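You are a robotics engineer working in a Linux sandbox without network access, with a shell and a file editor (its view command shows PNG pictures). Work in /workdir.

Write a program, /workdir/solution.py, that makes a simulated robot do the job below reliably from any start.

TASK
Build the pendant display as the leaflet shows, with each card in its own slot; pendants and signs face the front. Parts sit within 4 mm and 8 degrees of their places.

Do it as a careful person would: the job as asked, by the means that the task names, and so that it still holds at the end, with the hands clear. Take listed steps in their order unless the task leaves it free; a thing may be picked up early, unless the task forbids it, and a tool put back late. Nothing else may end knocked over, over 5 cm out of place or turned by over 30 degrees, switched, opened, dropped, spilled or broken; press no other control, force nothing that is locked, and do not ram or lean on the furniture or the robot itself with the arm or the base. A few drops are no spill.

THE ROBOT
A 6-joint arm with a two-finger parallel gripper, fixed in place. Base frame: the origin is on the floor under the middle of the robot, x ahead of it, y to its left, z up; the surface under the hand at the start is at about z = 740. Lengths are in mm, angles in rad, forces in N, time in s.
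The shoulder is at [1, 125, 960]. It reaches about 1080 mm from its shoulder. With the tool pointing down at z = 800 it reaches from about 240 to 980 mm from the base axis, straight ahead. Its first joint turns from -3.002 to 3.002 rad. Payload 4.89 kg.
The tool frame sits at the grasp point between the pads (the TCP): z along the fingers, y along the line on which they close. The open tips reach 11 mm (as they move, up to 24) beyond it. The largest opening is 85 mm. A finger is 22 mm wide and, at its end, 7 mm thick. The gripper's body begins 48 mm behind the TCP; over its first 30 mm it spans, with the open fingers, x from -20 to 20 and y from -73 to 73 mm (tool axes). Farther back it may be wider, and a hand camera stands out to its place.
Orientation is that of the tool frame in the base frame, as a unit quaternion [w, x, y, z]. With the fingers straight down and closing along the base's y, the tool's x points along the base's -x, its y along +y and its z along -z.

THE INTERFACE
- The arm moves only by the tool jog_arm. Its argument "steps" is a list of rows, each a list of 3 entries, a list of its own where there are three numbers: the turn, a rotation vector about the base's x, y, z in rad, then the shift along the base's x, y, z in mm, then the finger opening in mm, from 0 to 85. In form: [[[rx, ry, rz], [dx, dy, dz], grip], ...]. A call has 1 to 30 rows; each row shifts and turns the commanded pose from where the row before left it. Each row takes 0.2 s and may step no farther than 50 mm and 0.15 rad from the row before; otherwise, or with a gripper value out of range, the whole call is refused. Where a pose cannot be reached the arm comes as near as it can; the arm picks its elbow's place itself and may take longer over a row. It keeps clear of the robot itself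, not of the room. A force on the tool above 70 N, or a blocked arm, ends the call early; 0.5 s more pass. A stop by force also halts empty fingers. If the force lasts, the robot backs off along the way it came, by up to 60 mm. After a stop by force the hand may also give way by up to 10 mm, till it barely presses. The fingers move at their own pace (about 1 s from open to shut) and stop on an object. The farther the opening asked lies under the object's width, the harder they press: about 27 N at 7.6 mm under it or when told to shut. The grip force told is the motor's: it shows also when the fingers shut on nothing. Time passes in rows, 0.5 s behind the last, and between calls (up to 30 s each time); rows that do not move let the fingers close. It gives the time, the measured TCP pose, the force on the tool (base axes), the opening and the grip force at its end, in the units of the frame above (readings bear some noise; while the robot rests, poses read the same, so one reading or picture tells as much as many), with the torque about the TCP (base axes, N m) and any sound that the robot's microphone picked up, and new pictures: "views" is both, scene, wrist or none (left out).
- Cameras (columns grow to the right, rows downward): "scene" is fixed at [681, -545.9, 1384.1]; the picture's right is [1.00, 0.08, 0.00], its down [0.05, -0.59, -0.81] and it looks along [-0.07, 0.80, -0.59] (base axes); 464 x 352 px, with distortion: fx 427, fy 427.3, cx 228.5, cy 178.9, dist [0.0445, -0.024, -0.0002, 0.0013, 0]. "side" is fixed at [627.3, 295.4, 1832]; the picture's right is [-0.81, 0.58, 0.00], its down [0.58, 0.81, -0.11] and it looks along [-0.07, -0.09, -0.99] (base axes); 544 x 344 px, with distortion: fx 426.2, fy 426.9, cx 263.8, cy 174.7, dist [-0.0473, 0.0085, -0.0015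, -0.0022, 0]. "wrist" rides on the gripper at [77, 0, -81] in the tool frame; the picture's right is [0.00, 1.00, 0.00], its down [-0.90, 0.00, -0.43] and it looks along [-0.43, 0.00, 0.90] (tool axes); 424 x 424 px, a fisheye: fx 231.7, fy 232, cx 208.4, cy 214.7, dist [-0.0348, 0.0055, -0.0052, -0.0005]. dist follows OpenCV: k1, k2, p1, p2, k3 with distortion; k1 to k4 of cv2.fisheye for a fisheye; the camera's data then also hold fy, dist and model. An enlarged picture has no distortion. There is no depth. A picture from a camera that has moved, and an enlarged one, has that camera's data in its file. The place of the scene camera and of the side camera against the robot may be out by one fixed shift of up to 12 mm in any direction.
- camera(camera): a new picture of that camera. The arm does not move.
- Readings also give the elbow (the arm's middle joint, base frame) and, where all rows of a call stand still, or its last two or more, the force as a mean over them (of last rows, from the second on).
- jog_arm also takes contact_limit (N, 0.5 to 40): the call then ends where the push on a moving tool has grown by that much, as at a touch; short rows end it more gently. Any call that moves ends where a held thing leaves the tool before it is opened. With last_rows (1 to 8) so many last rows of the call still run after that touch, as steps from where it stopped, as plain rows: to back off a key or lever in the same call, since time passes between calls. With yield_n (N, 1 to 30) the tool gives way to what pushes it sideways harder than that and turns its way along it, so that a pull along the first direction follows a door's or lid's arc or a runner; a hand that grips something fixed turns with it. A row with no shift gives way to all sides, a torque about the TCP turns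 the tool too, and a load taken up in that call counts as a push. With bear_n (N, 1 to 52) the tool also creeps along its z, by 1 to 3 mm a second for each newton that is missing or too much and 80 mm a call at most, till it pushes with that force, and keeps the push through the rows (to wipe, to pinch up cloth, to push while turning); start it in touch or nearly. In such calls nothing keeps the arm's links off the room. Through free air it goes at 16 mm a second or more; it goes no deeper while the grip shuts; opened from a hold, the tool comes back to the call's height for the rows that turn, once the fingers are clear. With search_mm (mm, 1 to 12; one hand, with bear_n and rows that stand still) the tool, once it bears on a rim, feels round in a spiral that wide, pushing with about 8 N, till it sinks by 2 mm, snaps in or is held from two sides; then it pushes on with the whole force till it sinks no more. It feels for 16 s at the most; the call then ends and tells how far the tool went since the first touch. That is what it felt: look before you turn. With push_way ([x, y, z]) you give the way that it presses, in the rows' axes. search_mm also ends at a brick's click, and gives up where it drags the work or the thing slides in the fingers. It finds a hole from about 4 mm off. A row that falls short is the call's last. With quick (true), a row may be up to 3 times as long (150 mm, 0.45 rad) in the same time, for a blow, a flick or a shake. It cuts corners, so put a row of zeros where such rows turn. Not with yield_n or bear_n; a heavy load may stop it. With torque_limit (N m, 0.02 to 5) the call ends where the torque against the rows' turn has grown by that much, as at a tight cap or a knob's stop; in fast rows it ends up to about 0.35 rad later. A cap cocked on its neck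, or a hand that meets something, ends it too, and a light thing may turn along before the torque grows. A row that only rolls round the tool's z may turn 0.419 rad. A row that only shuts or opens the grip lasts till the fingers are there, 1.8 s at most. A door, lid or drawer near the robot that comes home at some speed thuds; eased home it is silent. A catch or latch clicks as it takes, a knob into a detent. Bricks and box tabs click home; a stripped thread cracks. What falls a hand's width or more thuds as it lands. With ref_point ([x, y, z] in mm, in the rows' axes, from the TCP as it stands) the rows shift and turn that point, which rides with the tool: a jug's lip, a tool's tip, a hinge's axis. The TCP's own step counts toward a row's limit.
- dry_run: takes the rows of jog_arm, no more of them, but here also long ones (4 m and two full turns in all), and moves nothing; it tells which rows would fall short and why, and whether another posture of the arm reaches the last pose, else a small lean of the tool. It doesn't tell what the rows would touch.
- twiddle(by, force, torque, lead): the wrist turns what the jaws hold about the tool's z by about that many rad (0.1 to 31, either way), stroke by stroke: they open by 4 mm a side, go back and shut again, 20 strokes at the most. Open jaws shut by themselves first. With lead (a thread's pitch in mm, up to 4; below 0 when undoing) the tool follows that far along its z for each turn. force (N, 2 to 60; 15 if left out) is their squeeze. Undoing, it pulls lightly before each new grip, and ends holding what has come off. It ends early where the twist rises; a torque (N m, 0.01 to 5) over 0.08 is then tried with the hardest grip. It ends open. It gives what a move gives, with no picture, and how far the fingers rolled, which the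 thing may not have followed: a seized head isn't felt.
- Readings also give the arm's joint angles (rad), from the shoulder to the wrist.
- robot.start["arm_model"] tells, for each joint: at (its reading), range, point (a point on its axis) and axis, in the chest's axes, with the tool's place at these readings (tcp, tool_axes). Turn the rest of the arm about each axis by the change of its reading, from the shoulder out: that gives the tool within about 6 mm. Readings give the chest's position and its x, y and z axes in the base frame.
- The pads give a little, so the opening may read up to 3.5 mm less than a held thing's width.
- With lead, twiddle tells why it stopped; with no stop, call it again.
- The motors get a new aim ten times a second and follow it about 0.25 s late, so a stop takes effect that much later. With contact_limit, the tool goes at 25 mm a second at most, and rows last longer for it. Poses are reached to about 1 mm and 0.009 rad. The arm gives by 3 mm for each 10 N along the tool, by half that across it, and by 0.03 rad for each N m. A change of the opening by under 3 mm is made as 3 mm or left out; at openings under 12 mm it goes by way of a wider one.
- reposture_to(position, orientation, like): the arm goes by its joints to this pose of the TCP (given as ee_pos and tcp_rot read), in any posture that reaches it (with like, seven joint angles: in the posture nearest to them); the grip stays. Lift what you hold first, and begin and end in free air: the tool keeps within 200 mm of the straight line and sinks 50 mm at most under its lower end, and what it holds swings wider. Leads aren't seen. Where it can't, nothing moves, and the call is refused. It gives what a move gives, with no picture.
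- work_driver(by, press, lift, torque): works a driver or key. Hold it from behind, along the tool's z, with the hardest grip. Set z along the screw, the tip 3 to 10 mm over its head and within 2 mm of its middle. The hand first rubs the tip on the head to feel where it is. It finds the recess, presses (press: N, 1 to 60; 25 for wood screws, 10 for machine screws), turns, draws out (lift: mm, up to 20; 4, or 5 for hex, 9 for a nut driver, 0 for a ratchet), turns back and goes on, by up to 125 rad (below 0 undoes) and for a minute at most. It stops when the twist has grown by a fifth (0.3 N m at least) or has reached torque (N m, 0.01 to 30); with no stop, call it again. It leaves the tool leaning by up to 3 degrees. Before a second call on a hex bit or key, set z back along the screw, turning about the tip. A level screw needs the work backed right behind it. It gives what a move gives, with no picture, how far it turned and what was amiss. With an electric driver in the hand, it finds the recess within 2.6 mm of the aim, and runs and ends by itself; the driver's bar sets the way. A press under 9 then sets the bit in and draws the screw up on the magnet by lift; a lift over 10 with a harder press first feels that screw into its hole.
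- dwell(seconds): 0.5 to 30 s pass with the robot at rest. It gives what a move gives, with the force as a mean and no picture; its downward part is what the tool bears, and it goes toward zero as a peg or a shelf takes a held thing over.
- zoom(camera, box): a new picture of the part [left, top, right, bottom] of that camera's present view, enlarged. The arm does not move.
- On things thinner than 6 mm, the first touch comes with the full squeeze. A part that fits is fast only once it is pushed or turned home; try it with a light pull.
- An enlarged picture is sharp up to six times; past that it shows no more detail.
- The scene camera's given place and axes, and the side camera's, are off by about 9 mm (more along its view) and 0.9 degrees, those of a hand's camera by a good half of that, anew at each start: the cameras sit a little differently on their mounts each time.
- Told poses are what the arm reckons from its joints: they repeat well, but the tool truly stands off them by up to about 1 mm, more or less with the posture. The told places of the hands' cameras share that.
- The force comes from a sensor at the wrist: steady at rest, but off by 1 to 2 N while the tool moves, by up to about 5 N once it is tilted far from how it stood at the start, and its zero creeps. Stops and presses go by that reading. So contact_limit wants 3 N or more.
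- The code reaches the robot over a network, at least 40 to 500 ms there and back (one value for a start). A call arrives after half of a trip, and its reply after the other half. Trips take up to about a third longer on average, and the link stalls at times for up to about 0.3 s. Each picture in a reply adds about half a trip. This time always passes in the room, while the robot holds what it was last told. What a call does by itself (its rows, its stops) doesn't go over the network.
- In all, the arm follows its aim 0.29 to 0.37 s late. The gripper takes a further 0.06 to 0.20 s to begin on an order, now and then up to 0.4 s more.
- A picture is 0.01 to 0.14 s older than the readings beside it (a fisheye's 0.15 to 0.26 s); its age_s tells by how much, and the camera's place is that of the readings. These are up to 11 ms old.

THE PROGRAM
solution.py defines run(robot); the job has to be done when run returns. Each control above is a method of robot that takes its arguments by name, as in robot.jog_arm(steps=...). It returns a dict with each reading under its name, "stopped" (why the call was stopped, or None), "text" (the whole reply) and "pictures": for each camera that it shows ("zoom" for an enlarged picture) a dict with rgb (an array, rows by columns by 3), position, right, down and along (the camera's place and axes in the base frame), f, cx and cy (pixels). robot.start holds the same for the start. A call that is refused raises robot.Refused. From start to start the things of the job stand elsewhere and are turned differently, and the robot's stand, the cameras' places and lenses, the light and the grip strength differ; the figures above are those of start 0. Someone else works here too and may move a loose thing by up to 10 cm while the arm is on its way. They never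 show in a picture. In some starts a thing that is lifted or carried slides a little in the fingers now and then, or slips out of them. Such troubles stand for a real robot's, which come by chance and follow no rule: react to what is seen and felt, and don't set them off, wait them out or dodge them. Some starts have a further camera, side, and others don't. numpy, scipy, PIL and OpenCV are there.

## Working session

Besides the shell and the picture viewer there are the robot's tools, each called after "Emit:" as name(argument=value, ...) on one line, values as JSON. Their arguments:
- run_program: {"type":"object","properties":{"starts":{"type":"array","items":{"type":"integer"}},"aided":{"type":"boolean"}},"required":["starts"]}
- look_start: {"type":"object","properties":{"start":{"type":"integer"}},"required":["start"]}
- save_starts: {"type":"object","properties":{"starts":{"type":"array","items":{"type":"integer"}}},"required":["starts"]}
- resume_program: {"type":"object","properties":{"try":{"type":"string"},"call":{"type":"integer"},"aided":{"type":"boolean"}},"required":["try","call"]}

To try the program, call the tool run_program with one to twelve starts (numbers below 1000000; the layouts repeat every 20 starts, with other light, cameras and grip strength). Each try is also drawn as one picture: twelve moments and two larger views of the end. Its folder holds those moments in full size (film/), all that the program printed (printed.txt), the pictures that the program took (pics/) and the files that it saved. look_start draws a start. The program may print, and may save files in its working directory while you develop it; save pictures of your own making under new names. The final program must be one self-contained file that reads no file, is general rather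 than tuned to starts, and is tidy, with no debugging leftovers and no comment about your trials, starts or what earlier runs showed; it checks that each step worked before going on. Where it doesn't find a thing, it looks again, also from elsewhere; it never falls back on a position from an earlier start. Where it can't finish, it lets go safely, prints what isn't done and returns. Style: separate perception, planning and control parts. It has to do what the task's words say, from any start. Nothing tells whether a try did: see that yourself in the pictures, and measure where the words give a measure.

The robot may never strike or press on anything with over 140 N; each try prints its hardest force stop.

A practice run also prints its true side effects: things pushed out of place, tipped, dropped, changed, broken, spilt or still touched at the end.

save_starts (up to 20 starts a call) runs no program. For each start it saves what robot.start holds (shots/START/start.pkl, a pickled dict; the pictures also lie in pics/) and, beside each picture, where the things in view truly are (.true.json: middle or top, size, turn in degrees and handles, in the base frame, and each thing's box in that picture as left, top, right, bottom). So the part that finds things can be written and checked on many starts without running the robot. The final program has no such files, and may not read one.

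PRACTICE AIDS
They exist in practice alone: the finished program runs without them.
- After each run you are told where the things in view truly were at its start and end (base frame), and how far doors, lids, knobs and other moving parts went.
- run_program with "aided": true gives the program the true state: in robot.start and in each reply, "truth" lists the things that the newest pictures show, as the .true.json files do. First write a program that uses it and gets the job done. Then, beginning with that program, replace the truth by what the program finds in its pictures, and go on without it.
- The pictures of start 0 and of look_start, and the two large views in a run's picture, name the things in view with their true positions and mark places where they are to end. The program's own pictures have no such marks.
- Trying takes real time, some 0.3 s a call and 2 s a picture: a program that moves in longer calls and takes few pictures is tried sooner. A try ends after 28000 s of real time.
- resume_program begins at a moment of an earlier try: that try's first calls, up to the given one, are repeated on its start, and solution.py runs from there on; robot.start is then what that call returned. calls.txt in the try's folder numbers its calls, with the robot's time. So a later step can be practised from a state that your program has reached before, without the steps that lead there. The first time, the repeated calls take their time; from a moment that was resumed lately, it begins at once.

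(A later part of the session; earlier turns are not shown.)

```bash
cd /workdir; cat src/10_geometry.py src/20_models.py src/25_leaflet.py
```

```text
"""Builds the pendant display as its leaflet shows.

The hand camera is calibrated on the display's base, and models of the parts are fitted to the edges in
its pictures. Each part is located just before it is gripped, measured again in the hand together with its
seat, lowered under a force limit and checked once it has been let go.

Parts: geometry, models, perception, planning, control, and the job that ties them together.
"""

import collections
import functools
import itertools

import cv2
import numpy as np
from scipy.optimize import least_squares, linear_sum_assignment
from scipy.spatial.transform import Rotation

# ======================================================================
# Geometry (mm, rad; poses are 4 x 4 matrices)
# ======================================================================

DEG = np.pi / 180
UP = np.array([0.0, 0.0, 1.0])
CORNERS = np.array(list(itertools.product((-1.0, 1.0), repeat=3)))


def pose(position=(0, 0, 0), turn=(0, 0, 0)):
    """The pose with this position and this rotation vector."""
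    result = np.eye(4)
    result[:3, :3] = cv2.Rodrigues(np.array(turn, float))[0]
    result[:3, 3] = position
    return result


def shift(x=0.0, y=0.0, z=0.0):
    return pose((x, y, z))


def spin(x=0.0, y=0.0, z=0.0):
    return pose(turn=(x, y, z))


def turn_of(matrix):
    return Rotation.from_matrix(matrix[:3, :3]).as_rotvec()


def twist(frame):
    """Position and rotation vector of a pose, as six numbers."""
    return np.r_[frame[:3, 3], turn_of(frame)]


def inverse(frame):
    return np.linalg.inv(frame)


def apply(frame, points):
    return np.asarray(points, float) @ frame[:3, :3].T + frame[:3, 3]


def unit(vectors):
    return vectors / (np.linalg.norm(vectors, axis=-1, keepdims=True) + 1e-12)


def wrap(angle):
    return (angle + np.pi) % (2 * np.pi) - np.pi


def heading(frame):
    """The direction of a pose's x axis, seen from above."""
    return bearing(frame[:3, 0])


def bearing(vector):
    return np.arctan2(vector[1], vector[0])


def level(position, direction):
    return pose(position, (0, 0, direction))


def step_between(a, b):
    """Shift and turn, in the room's axes, that lead from one pose to another."""
    return np.r_[b[:3, 3] - a[:3, 3], turn_of(b[:3, :3] @ a[:3, :3].T)]


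def stepped(frame, step):
    result = spin(*step[3:]) @ frame
    result[:3, 3] = frame[:3, 3] + step[:3]
    return result


def box(x, y, z):
    """A box as the map from the cube [-1, 1]^3; each side is a range, or a number for plus and minus that."""
    low, high = np.array([(-r, r) if np.isscalar(r) else sorted(r) for r in (x, y, z)], float).T
    return shift(*(low + high) / 2) @ np.diag(np.r_[(high - low) / 2, 1])


def bar(a, b, width, radius):
    """A box round the line between two points of the y-z plane."""
    way = np.subtract(b, a)
    return pose((0, *a), (np.arctan2(way[1], way[0]), 0, 0)) @ box(width, (0, np.hypot(*way)), radius)


def corners_of(boxes):
    return np.einsum("nij,kj->nki", boxes[:, :3, :3], CORNERS) + boxes[:, None, :3, 3]


def rays_hit(origin, ends, boxes, skin=0.2):
    """Which straight lines from origin to ends pass through one of the boxes, deeper than its skin."""
    back = np.linalg.inv(boxes)
    limits = 1 - skin / np.linalg.norm(boxes[:, :3, :3], axis=1)
    start = back[:, :3, :3] @ origin + back[:, :3, 3]
    way = np.einsum("nij,pj->pni", back[:, :3, :3], ends - origin) + 1e-12
    first, second = (-limits - start) / way, (limits - start) / way
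    enter, leave = np.minimum(first, second).max(2), np.maximum(first, second).min(2)
    return ((enter < leave) & (leave > 0) & (enter < 1)).any(1)


def clearance(first, second, enough=40.0):
    """The least gap between two sets of boxes by separating axes, up to enough; below zero they overlap."""
    spans = [np.abs(boxes[:, :3, :3]).sum(2) for boxes in (first, second)]
    apart = np.abs(first[:, None, :3, 3] - second[None, :, :3, 3]) - spans[0][:, None] - spans[1][None]
    i, j = np.nonzero(apart.max(2) < enough)
    if not len(i):
        return enough
    a, b = first[i, :3, :3].transpose(0, 2, 1), second[j, :3, :3].transpose(0, 2, 1)
    crossed = np.cross(unit(a)[:, :, None], unit(b)[:, None]).reshape(-1, 9, 3)
    axes = unit(np.concatenate([a, b, crossed + 1e-7], 1))
    gaps = np.abs(np.einsum("nki,ni->nk", axes, first[i, :3, 3] - second[j, :3, 3]))
    gaps -= np.abs(axes @ np.concatenate([a, b], 1).transpose(0, 2, 1)).sum(2)
    return min(gaps.max(1).min(), enough)


# ======================================================================
# Models. A part's origin is the middle of its underside, x runs along
# its long side, y towards its back and z up.
# ======================================================================

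def loop(corners):
    corners = [np.array(c, float) for c in corners]
    return list(zip(corners, corners[1:] + corners[:1]))


def rim(x, y, z, at=(0, 0)):
    """The outline of a level rectangle with these half sizes."""
    return loop([(at[0] + a * x, at[1] + b * y, z) for a, b in ((-1, -1), (1, -1), (1, 1), (-1, 1))])


def ring(radius, z, at):
    return loop([(at[0] + radius * np.cos(a), at[1] + radius * np.sin(a), z) for a in np.arange(10) * np.pi / 5])


def plate(outline, half):
    """The edges of an upright plate with this outline in x and z."""
    faces = [edge for y in (-half, half) for edge in loop([(x, y, z) for x, z in outline])]
    return faces + [((x, -half, z), (x, half, z)) for x, z in outline]


def rounded_plate(x, half, height, radius):
    """The edges of an upright rectangular plate with rounded corners."""
    cut = 0.3 * radius
    right = [(x - radius, 0), (x - cut, cut), (x, radius), (x, height - radius), (x - cut, height - cut),
             (x - radius, height)]
    outline = right + [(-a, b) for a, b in reversed(right)]
    return plate(outline, half)[:24] + [((a, -half, b), (a, half, b)) for a, b in outline[1::3]]


def spots(xs, ys, z):
    return np.array([(x, y, z) for x in np.atleast_1d(xs) for y in np.atleast_1d(ys)], float)


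def face_spots(xs, heights, y):
    return spots(xs, heights, y)[:, [0, 2, 1]]


class Shape:
    """A part's solid boxes, and the points along its edges that pictures are searched for.

    rods are round bars, seen by their flanks; sunk edges lie in a recess of the top;
    marks are spots on a pattern that tells the part's front and top from its other faces.
    """

    def __init__(self, boxes, edges, spacing, rods=(), sunk=(), marks=None):
        self.boxes, self.marks = np.array(boxes), marks
        self.corners = corners_of(self.boxes).reshape(-1, 3)
        self.low, self.high = self.corners.min(0), self.corners.max(0)
        self.middle, self.half = (self.low + self.high) / 2, (self.high - self.low) / 2
        lines = [(a, b, 0.0, 0.0) for a, b in edges]
        lines += [(a, b, side * radius, 0.0) for a, b, radius in rods for side in (-1, 1)]
        lines += [(a, b, 0.0, BOARD - a[2]) for a, b in sunk]
        rows = []
        for a, b, radius, depth in lines:
            a, b = np.array(a, float), np.array(b, float)
            length = np.linalg.norm(b - a)
            count = max(round(length / spacing), min(round(length / 1.2), 3), 1)
            rows += [np.r_[a + (b - a) * (i + 0.5) / count, (b - a) / length, radius, depth] for i in range(count)]
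        rows = np.array(rows).reshape(-1, 8)
        self.points, self.tangents, self.radii, self.depths = rows[:, :3], rows[:, 3:6], rows[:, 6], rows[:, 7]


TABLE_HEIGHT = 740.0                                    # roughly; it is measured at each start
BOARD = 18.0                                            # thickness of base, tray, rack and rails
GROOVE, NAME_SLOT, SOCKET = 10.0, 10.0, 14.0             # depths: for the sides, the nameplate, all other slots
GROOVE_X, GROOVE_Y, NAME_SLOT_Y = 130.0, 15.0, -68.0
STEPS = ((-46.0, 24.0), (-10.0, 46.0), (26.0, 68.0))    # a side's pegs: place along it, height of the step
PEG = 12.5
FORK_X, FORK_FLOOR, FORK_TOP = 54.0, 110.0, 132.0
NOTCH = 8.0                                             # the header's notches sit astride the forks' floors
SLOT_X = (-90.0, -30.0, 30.0, 90.0)
RACK_SLOTS = [(x, y) for y in (-62.0, -10.0, 42.0, 94.0) for x in (-72.0, 0.0, 72.0)]
TRAY_SLOTS, LONG_SLOT_Y = ((-76.0, -52.0), (76.0, -52.0)), -103.0

BASE = Shape([box(145, 85, (0, BOARD))], rim(145, 85, BOARD) + rim(145, 85, 0), 5,
             sunk=[e for x in (-GROOVE_X, GROOVE_X) for e in rim(6.3, 62.3, BOARD - 1.3, (x, GROOVE_Y))]
             + rim(50.5, 1.8, BOARD - 1.3, (0, NAME_SLOT_Y)))
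SIDE = Shape([box(62, 6, (0, 24)), box((-26, 62), 6, (0, 46)), box((10, 62), 6, (0, 68)), box((46, 62), 6, (0, 110)),
              box((46, 51.7), 6, (0, 132)), box((56.3, 62), 6, (0, 132))],
             plate([(-62, 0), (-62, 24), (-26, 24), (-26, 46), (10, 46), (10, 68), (46, 68), (46, 132), (50.4, 132),
                    (51.7, 130.5), (51.7, 110), (56.3, 110), (56.3, 130.5), (57.6, 132), (62, 132), (62, 0)], 6), 3,
             rods=[((x, 0, z + 1), (x, 0, z + 9), 2.5) for x, z in STEPS])
RAIL = Shape([box(140, 12, (0, BOARD))],
             plate([(-140, 0), (-140, BOARD), (140, BOARD), (140, 0)], 12)
             + [e for x in (-120, 120) for e in loop([(x, -12, 0), (x, -12, BOARD), (x, 12, BOARD), (x, 12, 0)])]
             + [e for x in (-GROOVE_X, GROOVE_X) for e in ring(3.2, BOARD, (x, 0))], 4,
             sunk=[e for x in SLOT_X for e in rim(22.3, 1.4, BOARD - 1.6, (x, 0))],
             marks=spots(np.add.outer(SLOT_X, (-10, 10)).ravel(), (-6, 0, 6), BOARD))
HEADER = Shape([box(142, 2, (0, 58))], rounded_plate(142, 2, 58, 3), 4,
               marks=face_spots(np.linspace(-85, 85, 30), (37, 41, 45), -2))
NAMEPLATE = Shape([box(50, 1.5, (0, 32))], plate([(-50, 0), (-50, 32), (50, 32), (50, 0)], 1.5), 2.5,
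                  marks=face_spots(np.linspace(-32, 32, 15), (22.5, 26.5, 30), -1.5))
CARD = Shape([box(22, 1, (0, 62))], rounded_plate(22, 1, 62, 2.5), 3, marks=face_spots((-3, 0, 3), (36, 54, 44, 56), -2))
TRAY = Shape([box(155, 122, (0, BOARD))], rim(155, 122, BOARD) + rim(155, 122, 0), 6,
             sunk=[e for slot in TRAY_SLOTS for e in rim(62.3, 6.3, BOARD - 1.3, slot)]
             + rim(142.5, 2.3, BOARD - 1.3, (0, LONG_SLOT_Y)))
RACK = Shape([box(110, 132, (0, BOARD))], rim(110, 132, BOARD) + rim(110, 132, 0), 5,
             sunk=[e for slot in RACK_SLOTS for e in rim(22.3, 1.4, BOARD - 1.6, slot)])
LEAFLET = Shape([box(213, (0, 60), (0, 304))], loop([(-213, 0, 0), (213, 0, 0), (213, 0, 304), (-213, 0, 304)]), 8)
PLATES = (CARD, NAMEPLATE, HEADER)
LEAFLET_LEAN = spin(x=-31 * DEG)
FLIPS = [spin(*np.pi * axis) for axis in np.eye(4)[:, :3]]  # the turns that leave a box's outline as it is

CAMERA_IN_TOOL = pose((77, 0, -82), (0, -25.4 * DEG, 0)) @ spin(z=np.pi / 2)
POINTING_DOWN = spin(y=np.pi)


def fingertip(opening):
    """How far the fingertips reach beyond the tool's origin."""
    return np.sqrt(57.5 ** 2 - (opening / 2 - 5.5) ** 2) - 33.2


def finger_boxes(opening):
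    """Both fingers with their linkages, in the tool's frame."""
    half, tip = opening / 2, fingertip(opening)
    crank = 0.8 * (1 - opening / 85) - 0.12
    pivot, knuckle = (half + 7.7, tip - 44.5), (half + 27, tip - 50.5)
    elbow = (33 + 32 * np.cos(crank), -84 + 32 * np.sin(crank))
    finger = np.array([box(11, (half, half + 7), (tip - 38, tip)),
                       box(11, (half + 6, half + 12), (tip - 38, tip - 11)),
                       bar((half + 7, tip - 42), (half + 29, tip - 49), 11, 5.5),
                       bar(np.add(knuckle, (-2, 3)), np.add(elbow, (2, -3)), 13, 6.5),
                       bar(np.add(pivot, (0, 5)), (13, -78), 19.5, 6.5),
                       bar(elbow, (30, -84), 13, 8)])
    return np.concatenate([finger, spin(z=np.pi) @ finger])


def hand_boxes(opening):
    """The whole hand with its camera, in the tool's frame."""
    return np.concatenate([finger_boxes(opening), [box(20, 32, (-78, -48)), box(40, 44, (-150, -76)),
                                                   box((30, 104), 18, (-125, -72)), box((-66, -30), 30, (-150, -88)),
                                                   box(48, 48, (-300, -140))]])


class Body:
    """A thing in the room, with its pose as far as it is known; likely is a pose that tells its way round."""

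    def __init__(self, name, shape, frame=None):
        self.name, self.shape, self.pose, self.likely = name, shape, frame, frame

    @property
    def boxes(self):
        return self.pose @ self.shape.boxes

    @property
    def corners(self):
        return apply(self.pose, self.shape.corners)

    @property
    def middle(self):
        return apply(self.pose, self.shape.middle)

    def at(self, frame):
        return Body(self.name, self.shape, frame)

    def turned(self, turn):
        """Its pose after a turn about its own middle."""
        return self.pose @ shift(*self.shape.middle) @ turn @ shift(*-self.shape.middle)

    def distance_to(self, frame):
        """How far the corner that is farthest from its place in that pose would have to go."""
        return np.linalg.norm(self.corners - apply(frame, self.shape.corners), axis=1).max()


def stood(shape, turn):
    """The pose of a part that is turned like this, with its middle over the origin and its lowest point there."""
    frame = turn @ shift(*-shape.middle)
    return shift(z=-apply(frame, shape.corners)[:, 2].min()) @ frame


def joined(bodies, origin):
    """Bodies that move as one, about this origin."""
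    shape = Shape(inverse(origin) @ boxes_of(bodies), (), 1)
    frames = [inverse(origin) @ body.pose for body in bodies]
    shape.middle = np.zeros(3)
    shape.points = np.concatenate([apply(frame, b.shape.points) for frame, b in zip(frames, bodies)])
    shape.tangents = np.concatenate([b.shape.tangents @ frame[:3, :3].T for frame, b in zip(frames, bodies)])
    shape.radii = np.concatenate([body.shape.radii for body in bodies])
    shape.depths = np.concatenate([body.shape.depths for body in bodies])
    return Body(bodies[0].name, shape, origin)


def boxes_of(bodies):
    return np.concatenate([body.boxes for body in bodies])


# ======================================================================
# The leaflet: which part goes where, in the order of its steps
# ======================================================================

CARD_ROWS = (("top", "black", ("ring", "diamond", "round", "bar")),
             ("middle", "teal", ("bar", "ring", "diamond", "round")),
             ("bottom", "white", ("round", "bar", "ring", "diamond")))


class Place:
    """Where a part can be set down: its pose on a board, and how deep it engages there.

    Where the hand can't take the part all the way, short leads from there to the pose in which it is let go.
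    """

    steepest = 66 * DEG     # how far the tool may lean

    def __init__(self, board, frame, depth=0.0, short=np.eye(4), cost=0.0):
        self.board, self.frame, self.depth, self.short, self.cost = board, frame, depth, short, cost
        self.leeway = max(depth - 4.5, 0.4 * depth)     # a part that stops no higher than this is in

    @property
    def pose(self):
        return self.board.pose @ self.frame

    @property
    def handover(self):
        return self.pose @ self.short

    @property
    def way(self):
        """The line along which the part comes down."""
        return UP


class Seat(Place):
    """A part's place in the display, where other seats' parts may carry it.

    Where the hand has no room to set it upright, the part goes in leaning forward and only part of the way.
    """

    steepest = 25 * DEG

    def __init__(self, name, kind, base, frame, depth, carriers=(), lean=0.0):
        engaged = min(depth, 5.5) if lean else depth
        super().__init__(base, frame, engaged, shift(z=depth - engaged + 2) @ spin(x=lean) @ shift(z=-2))
        self.name, self.kind, self.carriers, self.part = name, kind, carriers, None

    @property
    def pose(self):
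        """Where the part belongs, going by how its carriers truly stand."""
        frames = [seat.part.pose @ inverse(seat.frame) for seat in self.carriers] or [self.board.pose]
        left, right = apply(frames[0] @ self.frame, (-GROOVE_X, 0, 0)), apply(frames[-1] @ self.frame, (GROOVE_X, 0, 0))
        middle = np.r_[(left + right)[:2] / 2, (self.board.pose @ self.frame)[2, 3]]
        return level(middle, bearing(right - left))

    @property
    def way(self):
        return self.handover[:3, 2]

    @property
    def ready(self):
        """Whether the seat is empty and its carriers are in place."""
        return not self.part and all(seat.part for seat in self.carriers)

    def takes(self, part):
        """Notes whether a part, as it has been seen, sits in this seat, and tells so. A rail may lie either way round."""
        goal = part.at(self.pose)
        if part.shape is RAIL and part.pose[:3, 0] @ goal.pose[:3, 0] < 0:
            part.pose = part.turned(spin(z=np.pi))
        near = np.linalg.norm(part.middle - goal.middle) < (3.8 if part.shape in PLATES else 2.8)
        straight = np.linalg.norm(step_between(part.pose, goal.pose)[3:]) < (7.8 if part.shape in PLATES else 1.5) * DEG
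        self.part = part if part.name == self.kind and near and straight else None
        if self.part:
            play = 0.7 * (part.shape is RAIL)
            part.pose = goal.pose @ shift(np.clip((inverse(goal.pose) @ part.pose)[0, 3], -play, play))
        return self.part is part


def leaflet_seats(base):
    foot = BOARD - GROOVE
    sides = [Seat(name + " side", "side", base, level((x, GROOVE_Y, foot), np.pi / 2), GROOVE)
             for name, x in (("left", -GROOVE_X), ("right", GROOVE_X))]
    rails = {name: Seat(name + " rail", "rail", base, shift(0, GROOVE_Y + y, foot + z), PEG, sides)
             for name, (y, z) in zip(("bottom", "middle", "top"), STEPS)}
    cards = [Seat(f"{colour} {pendant} card", f"{colour} {pendant} card", base,
                  rails[row].frame @ shift(x, 0, BOARD - SOCKET), SOCKET, [rails[row]])
             for row, colour, pendants in CARD_ROWS for x, pendant in zip(SLOT_X, pendants)]
    header = Seat("header", "header", base, shift(0, GROOVE_Y + FORK_X, foot + FORK_FLOOR - NOTCH),
                  FORK_TOP - FORK_FLOOR + NOTCH, sides)
    header.leeway = NOTCH - 4.5
    nameplate = Seat("nameplate", "nameplate", base, shift(0, NAME_SLOT_Y, BOARD - NAME_SLOT), NAME_SLOT, lean=9 * DEG)
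    return sides + list(rails.values()) + cards + [header, nameplate]


class World:
    """What stands where, as last seen. A thing that has not been found has no pose."""

    def __init__(self):
        self.table = TABLE_HEIGHT
        self.base, self.tray, self.rack = self.boards = Body("base", BASE), Body("tray", TRAY), Body("rack", RACK)
        self.leaflet = Body("leaflet", LEAFLET)
        self.parts = []
        self.seats = leaflet_seats(self.base)

    def forget(self):
        self.parts = []
        for body in self.bodies():
            body.pose = None

    @property
    def built(self):
        return [seat.part for seat in self.seats if seat.part]

    @property
    def loose(self):
        return [part for part in self.parts if part.pose is not None and part not in self.built]

    def bodies(self, without=()):
        return [b for b in [*self.boards, self.leaflet, *self.parts] if b.pose is not None and b not in without]

    def board_under(self, part):
        """The board that a part's middle is over, if any."""
        for board in self.boards:
            if (np.abs(apply(inverse(board.pose), part.middle)[:2]) < board.shape.half[:2]).all():
                return board
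        return None

    def riders(self, board, without=()):
        return [part for part in self.bodies(without) if part in self.parts and self.board_under(part) is board]

    def slot_of(self, part):
        """The pose on the rack of a card that stands in one of its slots, whichever way round; else None."""
        frames = [shift(*slot, BOARD - SOCKET) @ stood(CARD, flip) for slot in RACK_SLOTS for flip in FLIPS]
        frame = min(frames, key=lambda frame: part.distance_to(self.rack.pose @ frame))
        return frame if part.shape is CARD and part.distance_to(self.rack.pose @ frame) < 11 else None

    def put(self, part, frame):
        """Notes where a loose part has been seen, which may be in a slot of the rack or in its seat."""
        slot = self.slot_of(part.at(frame))
        part.pose = part.likely = frame if slot is None else self.rack.pose @ slot
        any(seat.takes(part) for seat in self.seats if seat.ready and seat.kind == part.name)

    def unseat(self, part):
        for seat in self.seats:
            seat.part = None if seat.part is part else seat.part

    def in_the_way(self, part):
        """Whether a loose part lies where the display is built."""
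        return clearance(part.boxes, self.base.pose @ box(145, 85, (BOARD + 8, 200))[None]) < 0

    def ceiling(self, without=()):
        return max(body.corners[:, 2].max() for body in self.bodies([self.leaflet, *without]))

    def obstacles(self, without=(), floor=0.0):
        """The boxes of all things, and one for everything up to floor above the table."""
        slab = box(3000, 3000, (self.table - 100, self.table + floor))
        return np.concatenate([slab[None]] + [body.boxes for body in self.bodies(without)])
```

```bash
cd /workdir; cat src/30_vision.py src/35_finding.py
```

```text
# ======================================================================
# Perception: pictures, and fitting the models' edges to them
# ======================================================================

class View:
    """One picture with its camera. mount is how the camera truly sits against its told place."""

    def __init__(self, picture, mount=None, opening=None):
        self.rgb = np.asarray(picture["rgb"], np.float32)
        axes = np.array([picture["right"], picture["down"], picture["along"]], float).T
        self.told = pose(picture["position"], turn_of(axes))
        self.mount = np.eye(4) if mount is None else mount
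        self.focal = np.array([picture["f"], picture.get("fy", picture["f"])], float)
        self.centre = np.array([picture["cx"], picture["cy"]]) - 0.5
        self.dist = np.array(picture.get("dist", np.zeros(5)), float)
        self.fisheye = picture.get("model") == "fisheye"
        self.size = np.array(self.rgb.shape[1::-1])
        self.smooth = cv2.GaussianBlur(self.rgb, (0, 0), 0.7)
        self.floor = 0.25 * np.percentile(self.rgb.mean(2), 80) + 4
        self.free = self.field_of_view(opening)

    @property
    def camera(self):
        return self.told @ self.mount

    @property
    def tool(self):
        return self.told @ inverse(CAMERA_IN_TOOL)

    def lens(self, points):
        """Pixels of points given in the camera's frame."""
        flat, depth, k = points[..., :2], points[..., 2:], self.dist
        if self.fisheye:
            radius = np.linalg.norm(flat, axis=-1, keepdims=True) + 1e-9
            angle = np.minimum(np.arctan2(radius, depth), 1.4)
            square = angle ** 2
            flat = flat / radius * angle * (1 + square * (k[0] + square * (k[1] + square * (k[2] + square * k[3]))))
        else:
            flat = flat / np.maximum(depth, 1.0)
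            if k.any():
                square = np.minimum((flat ** 2).sum(-1, keepdims=True), 1.0)
                flat = flat * (1 + square * (k[0] + square * k[1]))
        return self.centre + self.focal * flat

    def project(self, points):
        return self.lens(apply(inverse(self.camera), points))

    def field_of_view(self, opening, margin=1.0):
        """The pixels that show the room, not the lens's rim or the gripper with a margin in mm round it."""
        free = np.zeros(self.rgb.shape[:2], np.uint8)
        free[2:-2, 2:-2] = 1
        if self.fisheye:
            rows, columns = np.indices(free.shape)
            free[np.hypot(columns - self.centre[0], rows - self.centre[1]) > 0.98 * self.focal[0]] = 0
        if opening is not None:
            boxes = np.concatenate([finger_boxes(opening), [box(22, 46, (-100, -46))]])
            grown = 1 + margin / np.linalg.norm(boxes[:, :3, :3], axis=1)
            boxes[:, :3, :3] *= grown[:, None]
            self.paint(free, inverse(CAMERA_IN_TOOL @ self.mount) @ boxes, 0)
        return free.astype(bool)

    def paint(self, image, boxes, value):
        """Fills the outlines of boxes that are given in the camera's frame."""
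        for corners in corners_of(boxes):
            points = np.concatenate([(corners[:, None] * part + corners[None] * (1 - part)).reshape(-1, 3)
                                     for part in (0.25, 0.5)])
            pixels = np.clip(self.lens(points), -9999, 9999).round().astype(np.int32)
            cv2.fillConvexPoly(image, cv2.convexHull(pixels), value)

    def shows(self, pixels):
        whole = np.clip(np.rint(pixels), 0, self.size - 1).astype(int)
        return self.free[whole[..., 1], whole[..., 0]]

    def hidden(self, points, bodies):
        """Which points lie behind one of the bodies."""
        return rays_hit(self.camera[:3, 3], points, boxes_of(bodies))

    def edges(self):
        return edge_field(self.smooth, self.floor) * self.free[..., None]

    def table_colour(self):
        """The colour of the table, which is the least red of the large surfaces."""
        colours = self.smooth[self.free & (self.smooth[..., 1] > 0.5 * self.floor)] + 2
        redness = colours[:, 0] / colours[:, 1]
        low, high = np.percentile(redness, (5, 30))
        return np.median(colours[(redness >= low) & (redness <= high)], 0)

    def borrow_table_colour(self, whole):
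        """An enlarged picture may show no table; it learns its colour from the whole picture of the same view."""
        pixels = np.argwhere(self.free)[None, ::37, ::-1]
        rays = np.dstack([(pixels - self.centre) / self.focal, np.ones(pixels.shape[:2])])
        own, other = self.sample(pixels)[0], whole.sample(whole.project(apply(self.camera, 300 * rays)))[0]
        self.table_colour = whole.table_colour * np.median((own + 2) / (other + 2), 0)

    def sample(self, pixels, image=None):
        pixels = pixels.astype(np.float32)
        image = self.smooth if image is None else image
        return cv2.remap(image, pixels[..., 0], pixels[..., 1], cv2.INTER_LINEAR, borderMode=cv2.BORDER_REPLICATE)


class Trace:
    """The edge points of one body that one picture should show."""

    def __init__(self, view, body, scene):
        self.view, self.body, shape = view, body, body.shape
        sight = unit(shape.points - apply(inverse(body.pose), view.camera[:3, 3]))
        across = np.cross(shape.tangents, sight)
        points = shape.points + unit(across) * shape.radii[:, None]
        keep = view.shows(view.project(apply(body.pose, points))) & (np.linalg.norm(across, axis=1) > 0.2)
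        raised = points + shape.depths[:, None] * UP
        keep[keep] = ~view.hidden(apply(body.pose, raised[keep]), [body] + [b for b in scene if b is not body])
        self.points, self.tangents = points[keep], shape.tangents[keep]

    def linearise(self):
        """Pixels, edge normals, and how the edges move along these with the body's and the camera's pose."""
        view = self.view
        relative = inverse(view.camera) @ self.body.pose
        seen = apply(relative, self.points)
        self.pixels = view.lens(seen)
        slopes = np.stack([(view.lens(seen + 0.1 * e) - self.pixels) / 0.1 for e in np.eye(3)], -1)
        along = unit(np.einsum("nij,nj->ni", slopes, self.tangents @ relative[:3, :3].T))
        self.normals = along[:, ::-1] * [-1, 1]
        pull = np.einsum("ni,nij->nj", self.normals, slopes)
        self.scale = np.linalg.norm(pull, axis=1)
        own = pull @ relative[:3, :3]
        self.by_body = np.hstack([own, np.cross(self.points, own)])
        self.by_camera = -np.hstack([pull, np.cross(seen, pull)])

    def profiles(self, reach):
        """Edge contrast at each whole pixel within reach along the normals."""
        steps = np.arange(-reach - 1, reach + 2)[None, :, None]
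        line = self.pixels[:, None] + steps * self.normals[:, None]
        along = self.normals[:, None, ::-1] * [1, -1]
        colours = np.mean([self.view.sample(line + t * along) for t in (-2.4, -1.2, 0, 1.2, 2.4)], 0)
        slope = np.linalg.norm(colours[:, 2:] - colours[:, :-2], axis=2)
        return slope * self.view.shows(line[:, 1:-1]), colours[:, 1:-1].mean(2) + self.view.floor

    def match(self, blur):
        """For each point the offset of the likeliest edge in the picture, and how distinct that is."""
        spread = np.maximum(blur * self.scale, 1.2)[:, None]
        reach = int(min(2.5 * spread.max(), 40)) + 1
        slope, level = self.profiles(reach)
        left, mid, right = slope[:, :-2], slope[:, 1:-1], slope[:, 2:]
        offsets = np.arange(1 - reach, reach) + 0.5 * (left - right) / np.minimum(left + right - 2 * mid, -1e-6)
        strength = distinct(mid / level[:, 1:-1]) * (mid >= left) * (mid > right)
        best = np.arange(len(mid)), (strength * np.exp(-0.5 * np.minimum((offsets / spread) ** 2, 60))).argmax(1)
        self.offsets, self.spread = np.clip(offsets[best], -reach, reach), spread[:, 0]
        self.strength = strength[best]


def distinct(contrast):
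    return contrast ** 2 / (contrast ** 2 + 0.1 ** 2)


def edge_field(colours, floor):
    """At each pixel the doubled direction across the edge there, as long as that edge is distinct."""
    across, down = (cv2.Sobel(colours, cv2.CV_32F, *way, scale=0.25) for way in ((1, 0), (0, 1)))
    xx, yy, xy = (across ** 2).sum(2), (down ** 2).sum(2), (across * down).sum(2)
    return np.dstack([xx - yy, 2 * xy]) / (xx + yy + (0.1 * (colours.mean(2) + floor)) ** 2)[..., None]


def doubled(normals):
    x, y = normals[..., 0], normals[..., 1]
    return np.stack([x * x - y * y, 2 * x * y], -1)


def search(views, body, scene, spans, cell):
    """Tries a grid of moves up to spans (six numbers, own axes) about the body's middle and takes the best."""
    size = np.abs(body.shape.corners - body.shape.middle).max(0)
    strides = cell / np.r_[1, 1, 1, np.hypot(np.roll(size, 1), np.roll(size, 2))]
    moves = np.array(list(itertools.product(*(np.arange(-n, n + 1) for n in np.rint(spans / strides))))) * strides
    turns = Rotation.from_rotvec(moves[:, 3:]).as_matrix()
    scores = -0.5 * ((moves / np.maximum(spans, 1e-9)) ** 2).sum(1)
    for view in views:
        trace = Trace(view, body, scene)
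        if not len(trace.points):
            continue
        trace.linearise()
        field = cv2.GaussianBlur(view.edges, (0, 0), max(0.4 * cell * np.median(trace.scale), 0.5))
        some = slice(0, None, 1 + len(moves) * len(trace.points) // 8000000)
        for batch in (slice(first, first + 2000) for first in range(0, len(moves), 2000)):
            points = (trace.points[some] - body.shape.middle) @ turns[batch].transpose(0, 2, 1) + moves[batch, None, :3]
            pixels = view.project(apply(body.pose, points + body.shape.middle))
            scores[batch] += some.step * np.einsum("kni,ni->k", view.sample(pixels, field), doubled(trace.normals[some]))
    body.pose = body.turned(pose(*np.split(moves[scores.argmax()], 2)))


def support(views, body, scene):
    """The share of a body's edge points that the pictures bear out, of those that they should show."""
    found = []
    for view in views:
        trace = Trace(view, body, scene)
        if len(trace.points):
            trace.linearise()
            trace.match(0.3)
            found.extend(trace.strength * (np.abs(trace.offsets) < trace.spread))
    return sum(found) / (len(found) + 5)


def refine(views, freedom, scene=(), blurs=(1.5, 1.0, 0.7, 0.5, 0.35, 0.3), mount_freedom=None):
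    """Moves bodies onto the pictures' edges, and gives how far each has been moved.

    freedom maps each body to how far it is likely to be off (six numbers, its own axes).
    With mount_freedom the camera's seat is fitted as well, and each arm pose may be off a little.
    """
    bodies = list(freedom)
    scene = bodies + [b for b in scene if b not in freedom]
    priors = [freedom[b] for b in bodies]
    stands = [] if mount_freedom is None else list(views)
    if stands:
        priors += [mount_freedom] + [(0.2, 0.2, 0.2, 5e-4, 5e-4, 5e-4)] * len(stands)
    weights = 1 / np.maximum(np.concatenate(priors), 1e-7) ** 2
    moved = np.zeros(len(weights))
    for blur in blurs:
        traces = [t for t in (Trace(v, b, scene) for v in views for b in bodies) if len(t.points)]
        for _ in range(2):
            normal, right = np.diag(weights), -weights * moved
            for trace in traces:
                trace.linearise()
                trace.match(blur)
                trust = trace.strength * np.maximum(1 - (trace.offsets / (2.2 * trace.spread)) ** 2, 0) ** 2
                trust = trust / (1.0 + (0.2 * trace.scale) ** 2)
                rows = np.zeros((len(trust), len(priors), 6))
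                rows[:, bodies.index(trace.body)] = trace.by_body
                if stands:
                    rows[:, len(bodies)] = rows[:, len(bodies) + 1 + stands.index(trace.view)] = trace.by_camera
                rows = rows.reshape(len(trust), -1)
                normal += rows.T @ (rows * trust[:, None])
                right += rows.T @ (trust * trace.offsets)
            step = np.linalg.solve(normal, right)
            moved += step
            step = step.reshape(-1, 6)
            for body, change in zip(bodies, step):
                body.pose = body.pose @ pose(change[:3], change[3:])
            for view in stands:
                change = step[len(bodies)] + step[len(bodies) + 1 + stands.index(view)]
                view.mount = view.mount @ pose(change[:3], change[3:])
    return moved.reshape(-1, 6)


# ======================================================================
# Perception: finding things on the table, and telling the cards apart
# ======================================================================

# Colours against the table's: log of red over green, log of blue over green, log of brightness.
MATERIALS = {"table": (0.03, 0.0, 0.05), "dark": (0.77, -0.8, -0.35), "pale": (0.51, -0.32, 0.25),
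             "cream": (0.41, -0.18, 0.62), "red": (1.25, -0.45, -0.8), "paper": (0.29, 0.15, 0.85),
             "yellow": (0.5, -1.5, 0.4)}


def tints(colours, reference):
    red, green, blue = np.moveaxis(np.log((colours + 2) / reference), -1, 0)
    return np.stack([red - green, blue - green, green], -1)


def materials(colours, reference):
    """How likely each of the materials is for these colours."""
    misses = (tints(colours, reference)[..., None, :] - np.float32(list(MATERIALS.values()))) / (0.13, 0.35, 0.33)
    likely = np.exp(-0.5 * (misses ** 2).sum(-1))
    return likely / (likely.sum(-1, keepdims=True) + 0.003)


def border(x, y, z):
    """Points round a level rectangle."""
    return np.r_[spots(np.linspace(-0.9, 0.9, 7) * x, (-y, y), z), spots((-x, x), np.linspace(-0.9, 0.9, 7) * y, z)]


def outline(x, y, z, ends=7):
    """The clues that a level rectangle gives: edges along x, and edges along y."""
    return [("along", spots(np.linspace(-0.9, 0.9, 9) * x, (-y, y), z)),
            ("across", spots((-x, x), np.linspace(-0.8, 0.8, ends) * y, z))]


def board_clues(shape, material):
    x, y, z = shape.high
    return outline(x, y, z) + [(material, border(x - 8, y - 8, z)), ("table", border(x + 22, y + 22, z))]


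def rail_clues(half, height):
    return outline(140, half, height, 2)[:1] + outline(120, half, height, 2)[1:] + [
        ("cream", spots(np.linspace(-112, 112, 9), (4.5 - half, half - 4.5), height)),
        ("dark", spots((-135, -125), (4 - half, half - 4), height)),
        ("dark", spots((125, 135), (4 - half, half - 4), height))]


def sheet_spots(xs, heights):
    return apply(LEAFLET_LEAN, face_spots(xs, heights, 0))


BOARD_CLUES = {"base": board_clues(BASE, "dark"), "tray": board_clues(TRAY, "pale cream"),
               "rack": board_clues(RACK, "pale cream")}
LEAFLET_CLUES = [("along", sheet_spots(np.linspace(-200, 200, 15), 0)),
                 ("paper", sheet_spots(np.linspace(-200, 200, 9), 10)),
                 ("paper", sheet_spots((-203, 203), (10, 50, 100))),
                 ("table", spots(np.linspace(-200, 200, 9), -12, 0))]


class TopView:
    """Pictures laid flat on level planes, where things are looked for by their clues: edges and materials."""

    CELL, MARGIN = 3.0, 80

    def __init__(self, views, centre, reach):
        self.views, self.count = views, 2 * round(reach / self.CELL)
        ticks = (np.arange(self.count + 2 * self.MARGIN) - self.count // 2 - self.MARGIN) * self.CELL
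        self.grid = np.stack(np.meshgrid(ticks, ticks), -1) + centre[:2]
        self.places = self.grid[self.MARGIN:-self.MARGIN, self.MARGIN:-self.MARGIN]
        self.layers = {}

    def layer(self, height):
        """Edges and materials at that height, taken mostly from the pictures that look down most steeply."""
        height = round(height)
        if height not in self.layers:
            points = np.dstack([self.grid, np.full(self.grid.shape[:2], height)])
            total, weights = 0, 1e-3
            for view in self.views:
                pixels = view.project(points)
                colours = view.sample(pixels)
                weight = (view.shows(pixels) * unit(view.camera[:3, 3] - points)[..., 2] ** 8)[..., None]
                clues = np.dstack([edge_field(colours, view.floor), materials(colours, view.table_colour)])
                total, weights = total + weight * clues, weights + weight
            maps = cv2.GaussianBlur(np.float32(total / weights), (0, 0), 0.7)
            self.layers[height] = dict(zip(["straight", "slanting", *MATERIALS], cv2.split(maps)))
        return self.layers[height]

    def evidence(self, clue, height, direction):
        layer = self.layer(height)
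        if clue in ("along", "across"):
            angle = 2 * direction + (np.pi if clue == "along" else 0)
            return cv2.addWeighted(layer["straight"], np.cos(angle), layer["slanting"], np.sin(angle), 0)
        return sum(layer[name] for name in clue.split())

    def find(self, clues, floor, directions, wanted=1):
        """The likeliest poses, with their scores, for a thing that stands at the height floor."""
        best, turned = np.zeros((2, self.count, self.count), np.float32)
        for direction in directions:
            score = np.ones_like(best)
            for clue, points in clues:
                total = np.zeros_like(best)
                cells = np.rint(apply(spin(z=direction), points)[:, :2] / self.CELL).astype(int) + self.MARGIN
                for height in np.unique(points[:, 2]):
                    image = self.evidence(clue, floor + height, direction)
                    for column, row in cells[points[:, 2] == height]:
                        total += image[row:row + self.count, column:column + self.count]
                score *= np.maximum(total / len(points), 0) + 0.05
            turned[score > best] = direction
            best = np.maximum(best, score)
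        found = []
        for _ in range(wanted):
            at = np.unravel_index(best.argmax(), best.shape)
            found.append((best[at] ** (1 / len(clues)), level((*self.places[at], floor), turned[at])))
            best[np.linalg.norm(self.places - self.places[at], axis=2) < 20] = 0
        return found


HALF_TURN = np.arange(0, 180, 2) * DEG
FULL_TURN = np.arange(0, 360, 3) * DEG


def resting(body, shove, sink, lean, turn):
    """Six numbers in the body's own axes: this much along the table and up, this much tilt and turn."""
    upness = np.abs(body.pose[2, :3]) > 0.7
    return np.r_[np.where(upness, sink, shove), np.where(upness, turn, lean)]


# How far a part may have moved in a regular grip, in the tool's axes.
SLACK = {CARD: (0.05, 0.3, 0.05, 0.002, 0.001, 0.003), NAMEPLATE: (0.3, 0.3, 0.1, 0.002, 0.002, 0.003),
         SIDE: (0.5, 0.3, 0.3, 0.002, 0.003, 0.003), RAIL: (2, 0.4, 1, 0.004, 0.02, 0.004),
         HEADER: (2, 0.4, 1, 0.004, 0.02, 0.004)}


def freedom_of(body):
    """How far a thing at rest may be off, once it is roughly found; flat things may lean in their slots."""
    freedom = resting(body, 2.0, 0.3, 0.002, 0.02)
    if body.shape in PLATES and body.pose[2, 2] > 0.9:
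        freedom[3] = 0.05
    return freedom


def locate(views, body, scene, reach=0.0):
    """Fits a thing at rest that is within reach of where it is thought to be, and gives its support."""
    if reach:
        turn = min(0.12, 1.2 * reach / body.shape.high[0])
        search(views, body, scene, resting(body, reach, 0, 0, turn), max(1.0, reach / 7))
    refine(views, {body: freedom_of(body)}, scene)
    return support(views, body, scene)


def fit_seated(views, part, scene):
    """Fits a part that should be in its seat, but may sit high or, if it is a plate, lean. Gives its support."""
    def fit(height, spans, freedom):
        frame, foot = part.pose @ shift(z=height), shift(z=SOCKET / 2)
        group = joined([part.at(frame)], frame @ foot)
        search(views, group, others, np.array(spans), 0.8)
        refine(views, {group: freedom}, others)
        return support(views, group, others), group.pose @ inverse(foot)

    others = [body for body in scene if body is not part]
    if part.shape in PLATES:
        fits = [fit(height, (2, 0, spread, 0.12, 0, 0), (0.6, 0.3, 0.3, 0.06, 0.004, 0.004))
                for height, spread in ((0, 0), (11, 4))]
    else:
        fits = [fit(height, (0, 0, spread, 0, tilt, 0), (0.5, 0.3, 1.0, 0.005, 0.008, 0.004))
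                for height, spread, tilt in ((0, 0, 0), (7, 5, 0.06))]
    note("rival", round(fits[1][0], 2))  # dev
    found, part.pose = fits[int(fits[1][0] > fits[0][0] + 0.1)]
    return found


def pattern(views, part, scene):
    """How clearly the part's marks show where they should: below zero if they don't, zero if they are hidden."""
    points, total = apply(part.pose, part.shape.marks), 0.0
    normal = part.pose[:3, 2] if part.shape is RAIL else -part.pose[:3, 1]
    for view in views:
        pixels, squareness = view.project(points), unit(view.camera[:3, 3] - part.middle) @ normal
        seen = view.shows(pixels) & ~view.hidden(points + 2 * normal, [body for body in scene if body is not part])
        if squareness > 0.25 and seen.mean() > 0.3:
            steps = np.diff(np.log(view.sample(pixels[None, seen])[0] + view.floor), axis=0)
            total += seen.mean() * (np.minimum(np.abs(steps).max(1), 0.5).mean() - 0.07)
    return total


def orient(views, part, scene, likely):
    """Of the ways round that look alike in outline, takes the one that the marks show, else the likely one."""
    def score(frame):
        guess = part.at(frame)
        refine(views, {guess: (0.5, 1.5, 1.5, 0.03, 0.005, 0.005)}, others, blurs=(1.5, 1.0, 0.5))
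        agreement = 0.02 * frame[:3, 0] @ likely[:3, 0] + 0.01 * frame[:3, 2] @ likely[:3, 2]
        note("orient", round(pattern(views, guess, others), 3), round(agreement, 3), frame[2, :3].round(1))  # dev
        return pattern(views, guess, others) + agreement

    if part.shape.marks is not None:
        others = [body for body in scene if body is not part]
        part.pose = max(map(part.turned, FLIPS), key=score)


def calibrate(views, base):
    """Finds how the camera sits on the hand, from pictures of the base from several sides. Gives that mount."""
    corners, seen = BASE.corners[1::2], []
    for view in views:
        fits = []
        for turn in (0, np.pi):
            guess = base.at(base.pose @ spin(z=turn))
            search([view], guess, (), np.array([28, 28, 16, 0, 0, 0.05]), 4.0)
            search([view], guess, (), np.array([4, 4, 8, 0.025, 0.015, 0.015]), 2.0)
            refine([view], {guess: (5, 5, 5, 0.02, 0.02, 0.02)}, blurs=(2.5, 2, 1.5, 1, 0.7, 0.5))
            fits.append((support([view], guess, ()), guess.pose))
        seen.append(fits)
    side = np.argmax([sum(fits[i][0] for fits in seen) for i in (0, 1)])
    seen = [fits[side][1] for fits in seen]

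    def misses(x):
        mount, points = pose(x[:3], x[3:6]), apply(level(x[6:9], x[9]), corners)
        errors = [v.lens(apply(inverse(v.told @ mount), points)) - v.project(apply(frame, corners))
                  for v, frame in zip(views, seen)]
        return np.r_[np.ravel(errors), x[:3] / 8, x[3:6] / 0.015]

    x = least_squares(misses, np.r_[np.zeros(6), seen[0][:3, 3], heading(seen[0])], loss="soft_l1").x
    base.pose = level(x[6:9], x[9])
    return adjust_mount(views, pose(x[:3], x[3:6]), base, ())


def adjust_mount(views, mount, base, scene):
    """Improves a roughly known mount on the edges of the base, and gives it."""
    for view in views:
        view.mount = mount
    moved = refine(views, {base: (2, 2, 2, 1e-4, 1e-4, 0.01)}, scene, (2.5, 2, 1.5, 1, 0.7, 0.5, 0.35, 0.3),
                   mount_freedom=(3, 3, 3, 0.008, 0.008, 0.008))
    mount = mount @ pose(moved[1, :3], moved[1, 3:])
    for view in views:
        view.mount = mount
    return mount


def find_rails(views, top, scene, table, wanted):
    """The rails that stand or lie on the table or on one of the boards."""
    fits = []
    for floor in (table, table + BOARD):
        for half, height, roll in ((12, 18, np.eye(4)), (9, 24, shift(0, 9, 12) @ spin(x=np.pi / 2))):
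            for _, frame in top.find(rail_clues(half, height), floor, HALF_TURN, wanted + 2):
                rail = Body("rail", RAIL, frame @ roll)
                below = rays_hit(rail.middle, rail.middle - [[0, 0, 20]], boxes_of(scene), skin=-4)[0]
                if (below or floor == table) and clearance(rail.boxes, boxes_of(scene)) > -8:
                    fits.append((locate(views, rail, scene, 6), rail))
    rails = []
    for fit, rail in sorted(fits, key=lambda pair: -pair[0]):
        note("rail?", round(fit, 2), rail.middle.round(), rail.pose[2, 2].round(1))  # dev
        if fit > 0.5 and len(rails) < wanted and clearance(rail.boxes, boxes_of(scene + rails)) > -3:
            rails.append(rail)
    return rails


CARD_TINTS = {"black": (0.42, 0.05, -2.1), "teal": (-1.5, 0.1, -0.3), "white": (0.35, -0.04, 0.45)}
BLUE, ORANGE, BRASS = (-0.3, 0.8, -0.8), (0.9, -1.8, -0.4), (0.67, -2.4, -0.1)


def colour_at(view, body, points):
    return np.median(view.sample(view.project(apply(body.pose, points))[None])[0], 0)


def card_misfits(view, card, reference):
    """How badly a card's face fits each name, by the card's colour and by its pendant's middle and flanks."""
    def misfit(seen, wanted):
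        return np.linalg.norm((seen - wanted) * (1, 0.5, 0.6))

    ground, middle, flanks = (tints(colour_at(view, card, points), reference) for points in (
        face_spots((-16, -13, 13, 16), (48, 53), -1), face_spots((-1, 1), (29, 31, 33), -3), face_spots((-7, 7), 31, -3)))
    pendants = {"ring": (ground, flanks), "round": (BLUE, BLUE), "diamond": (ORANGE, ORANGE), "bar": (BRASS, ground)}
    return {f"{colour} {pendant} card": misfit(ground, tint) + misfit(middle, centre) + 0.5 * misfit(flanks, sides)
            for colour, tint in CARD_TINTS.items() for pendant, (centre, sides) in pendants.items()}


def name_cards(views, cards, table_colour):
    """Gives each card its name, using every name once. Tells how many were not each card's first choice."""
    costs = 0
    for view in views:
        table = [card_misfits(view, card, table_colour * view.table_colour[1] / table_colour[1]) for card in cards]
        costs = costs + np.array([list(row.values()) for row in table])
    choices = linear_sum_assignment(costs)[1]
    for card, choice in zip(cards, choices):
        card.name = list(table[0])[choice]
    note("names", (choices != costs.argmin(1)).sum(), np.diff(np.sort(costs, 1)[:, :2]).min())  # dev
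    return int((choices != costs.argmin(1)).sum())
```

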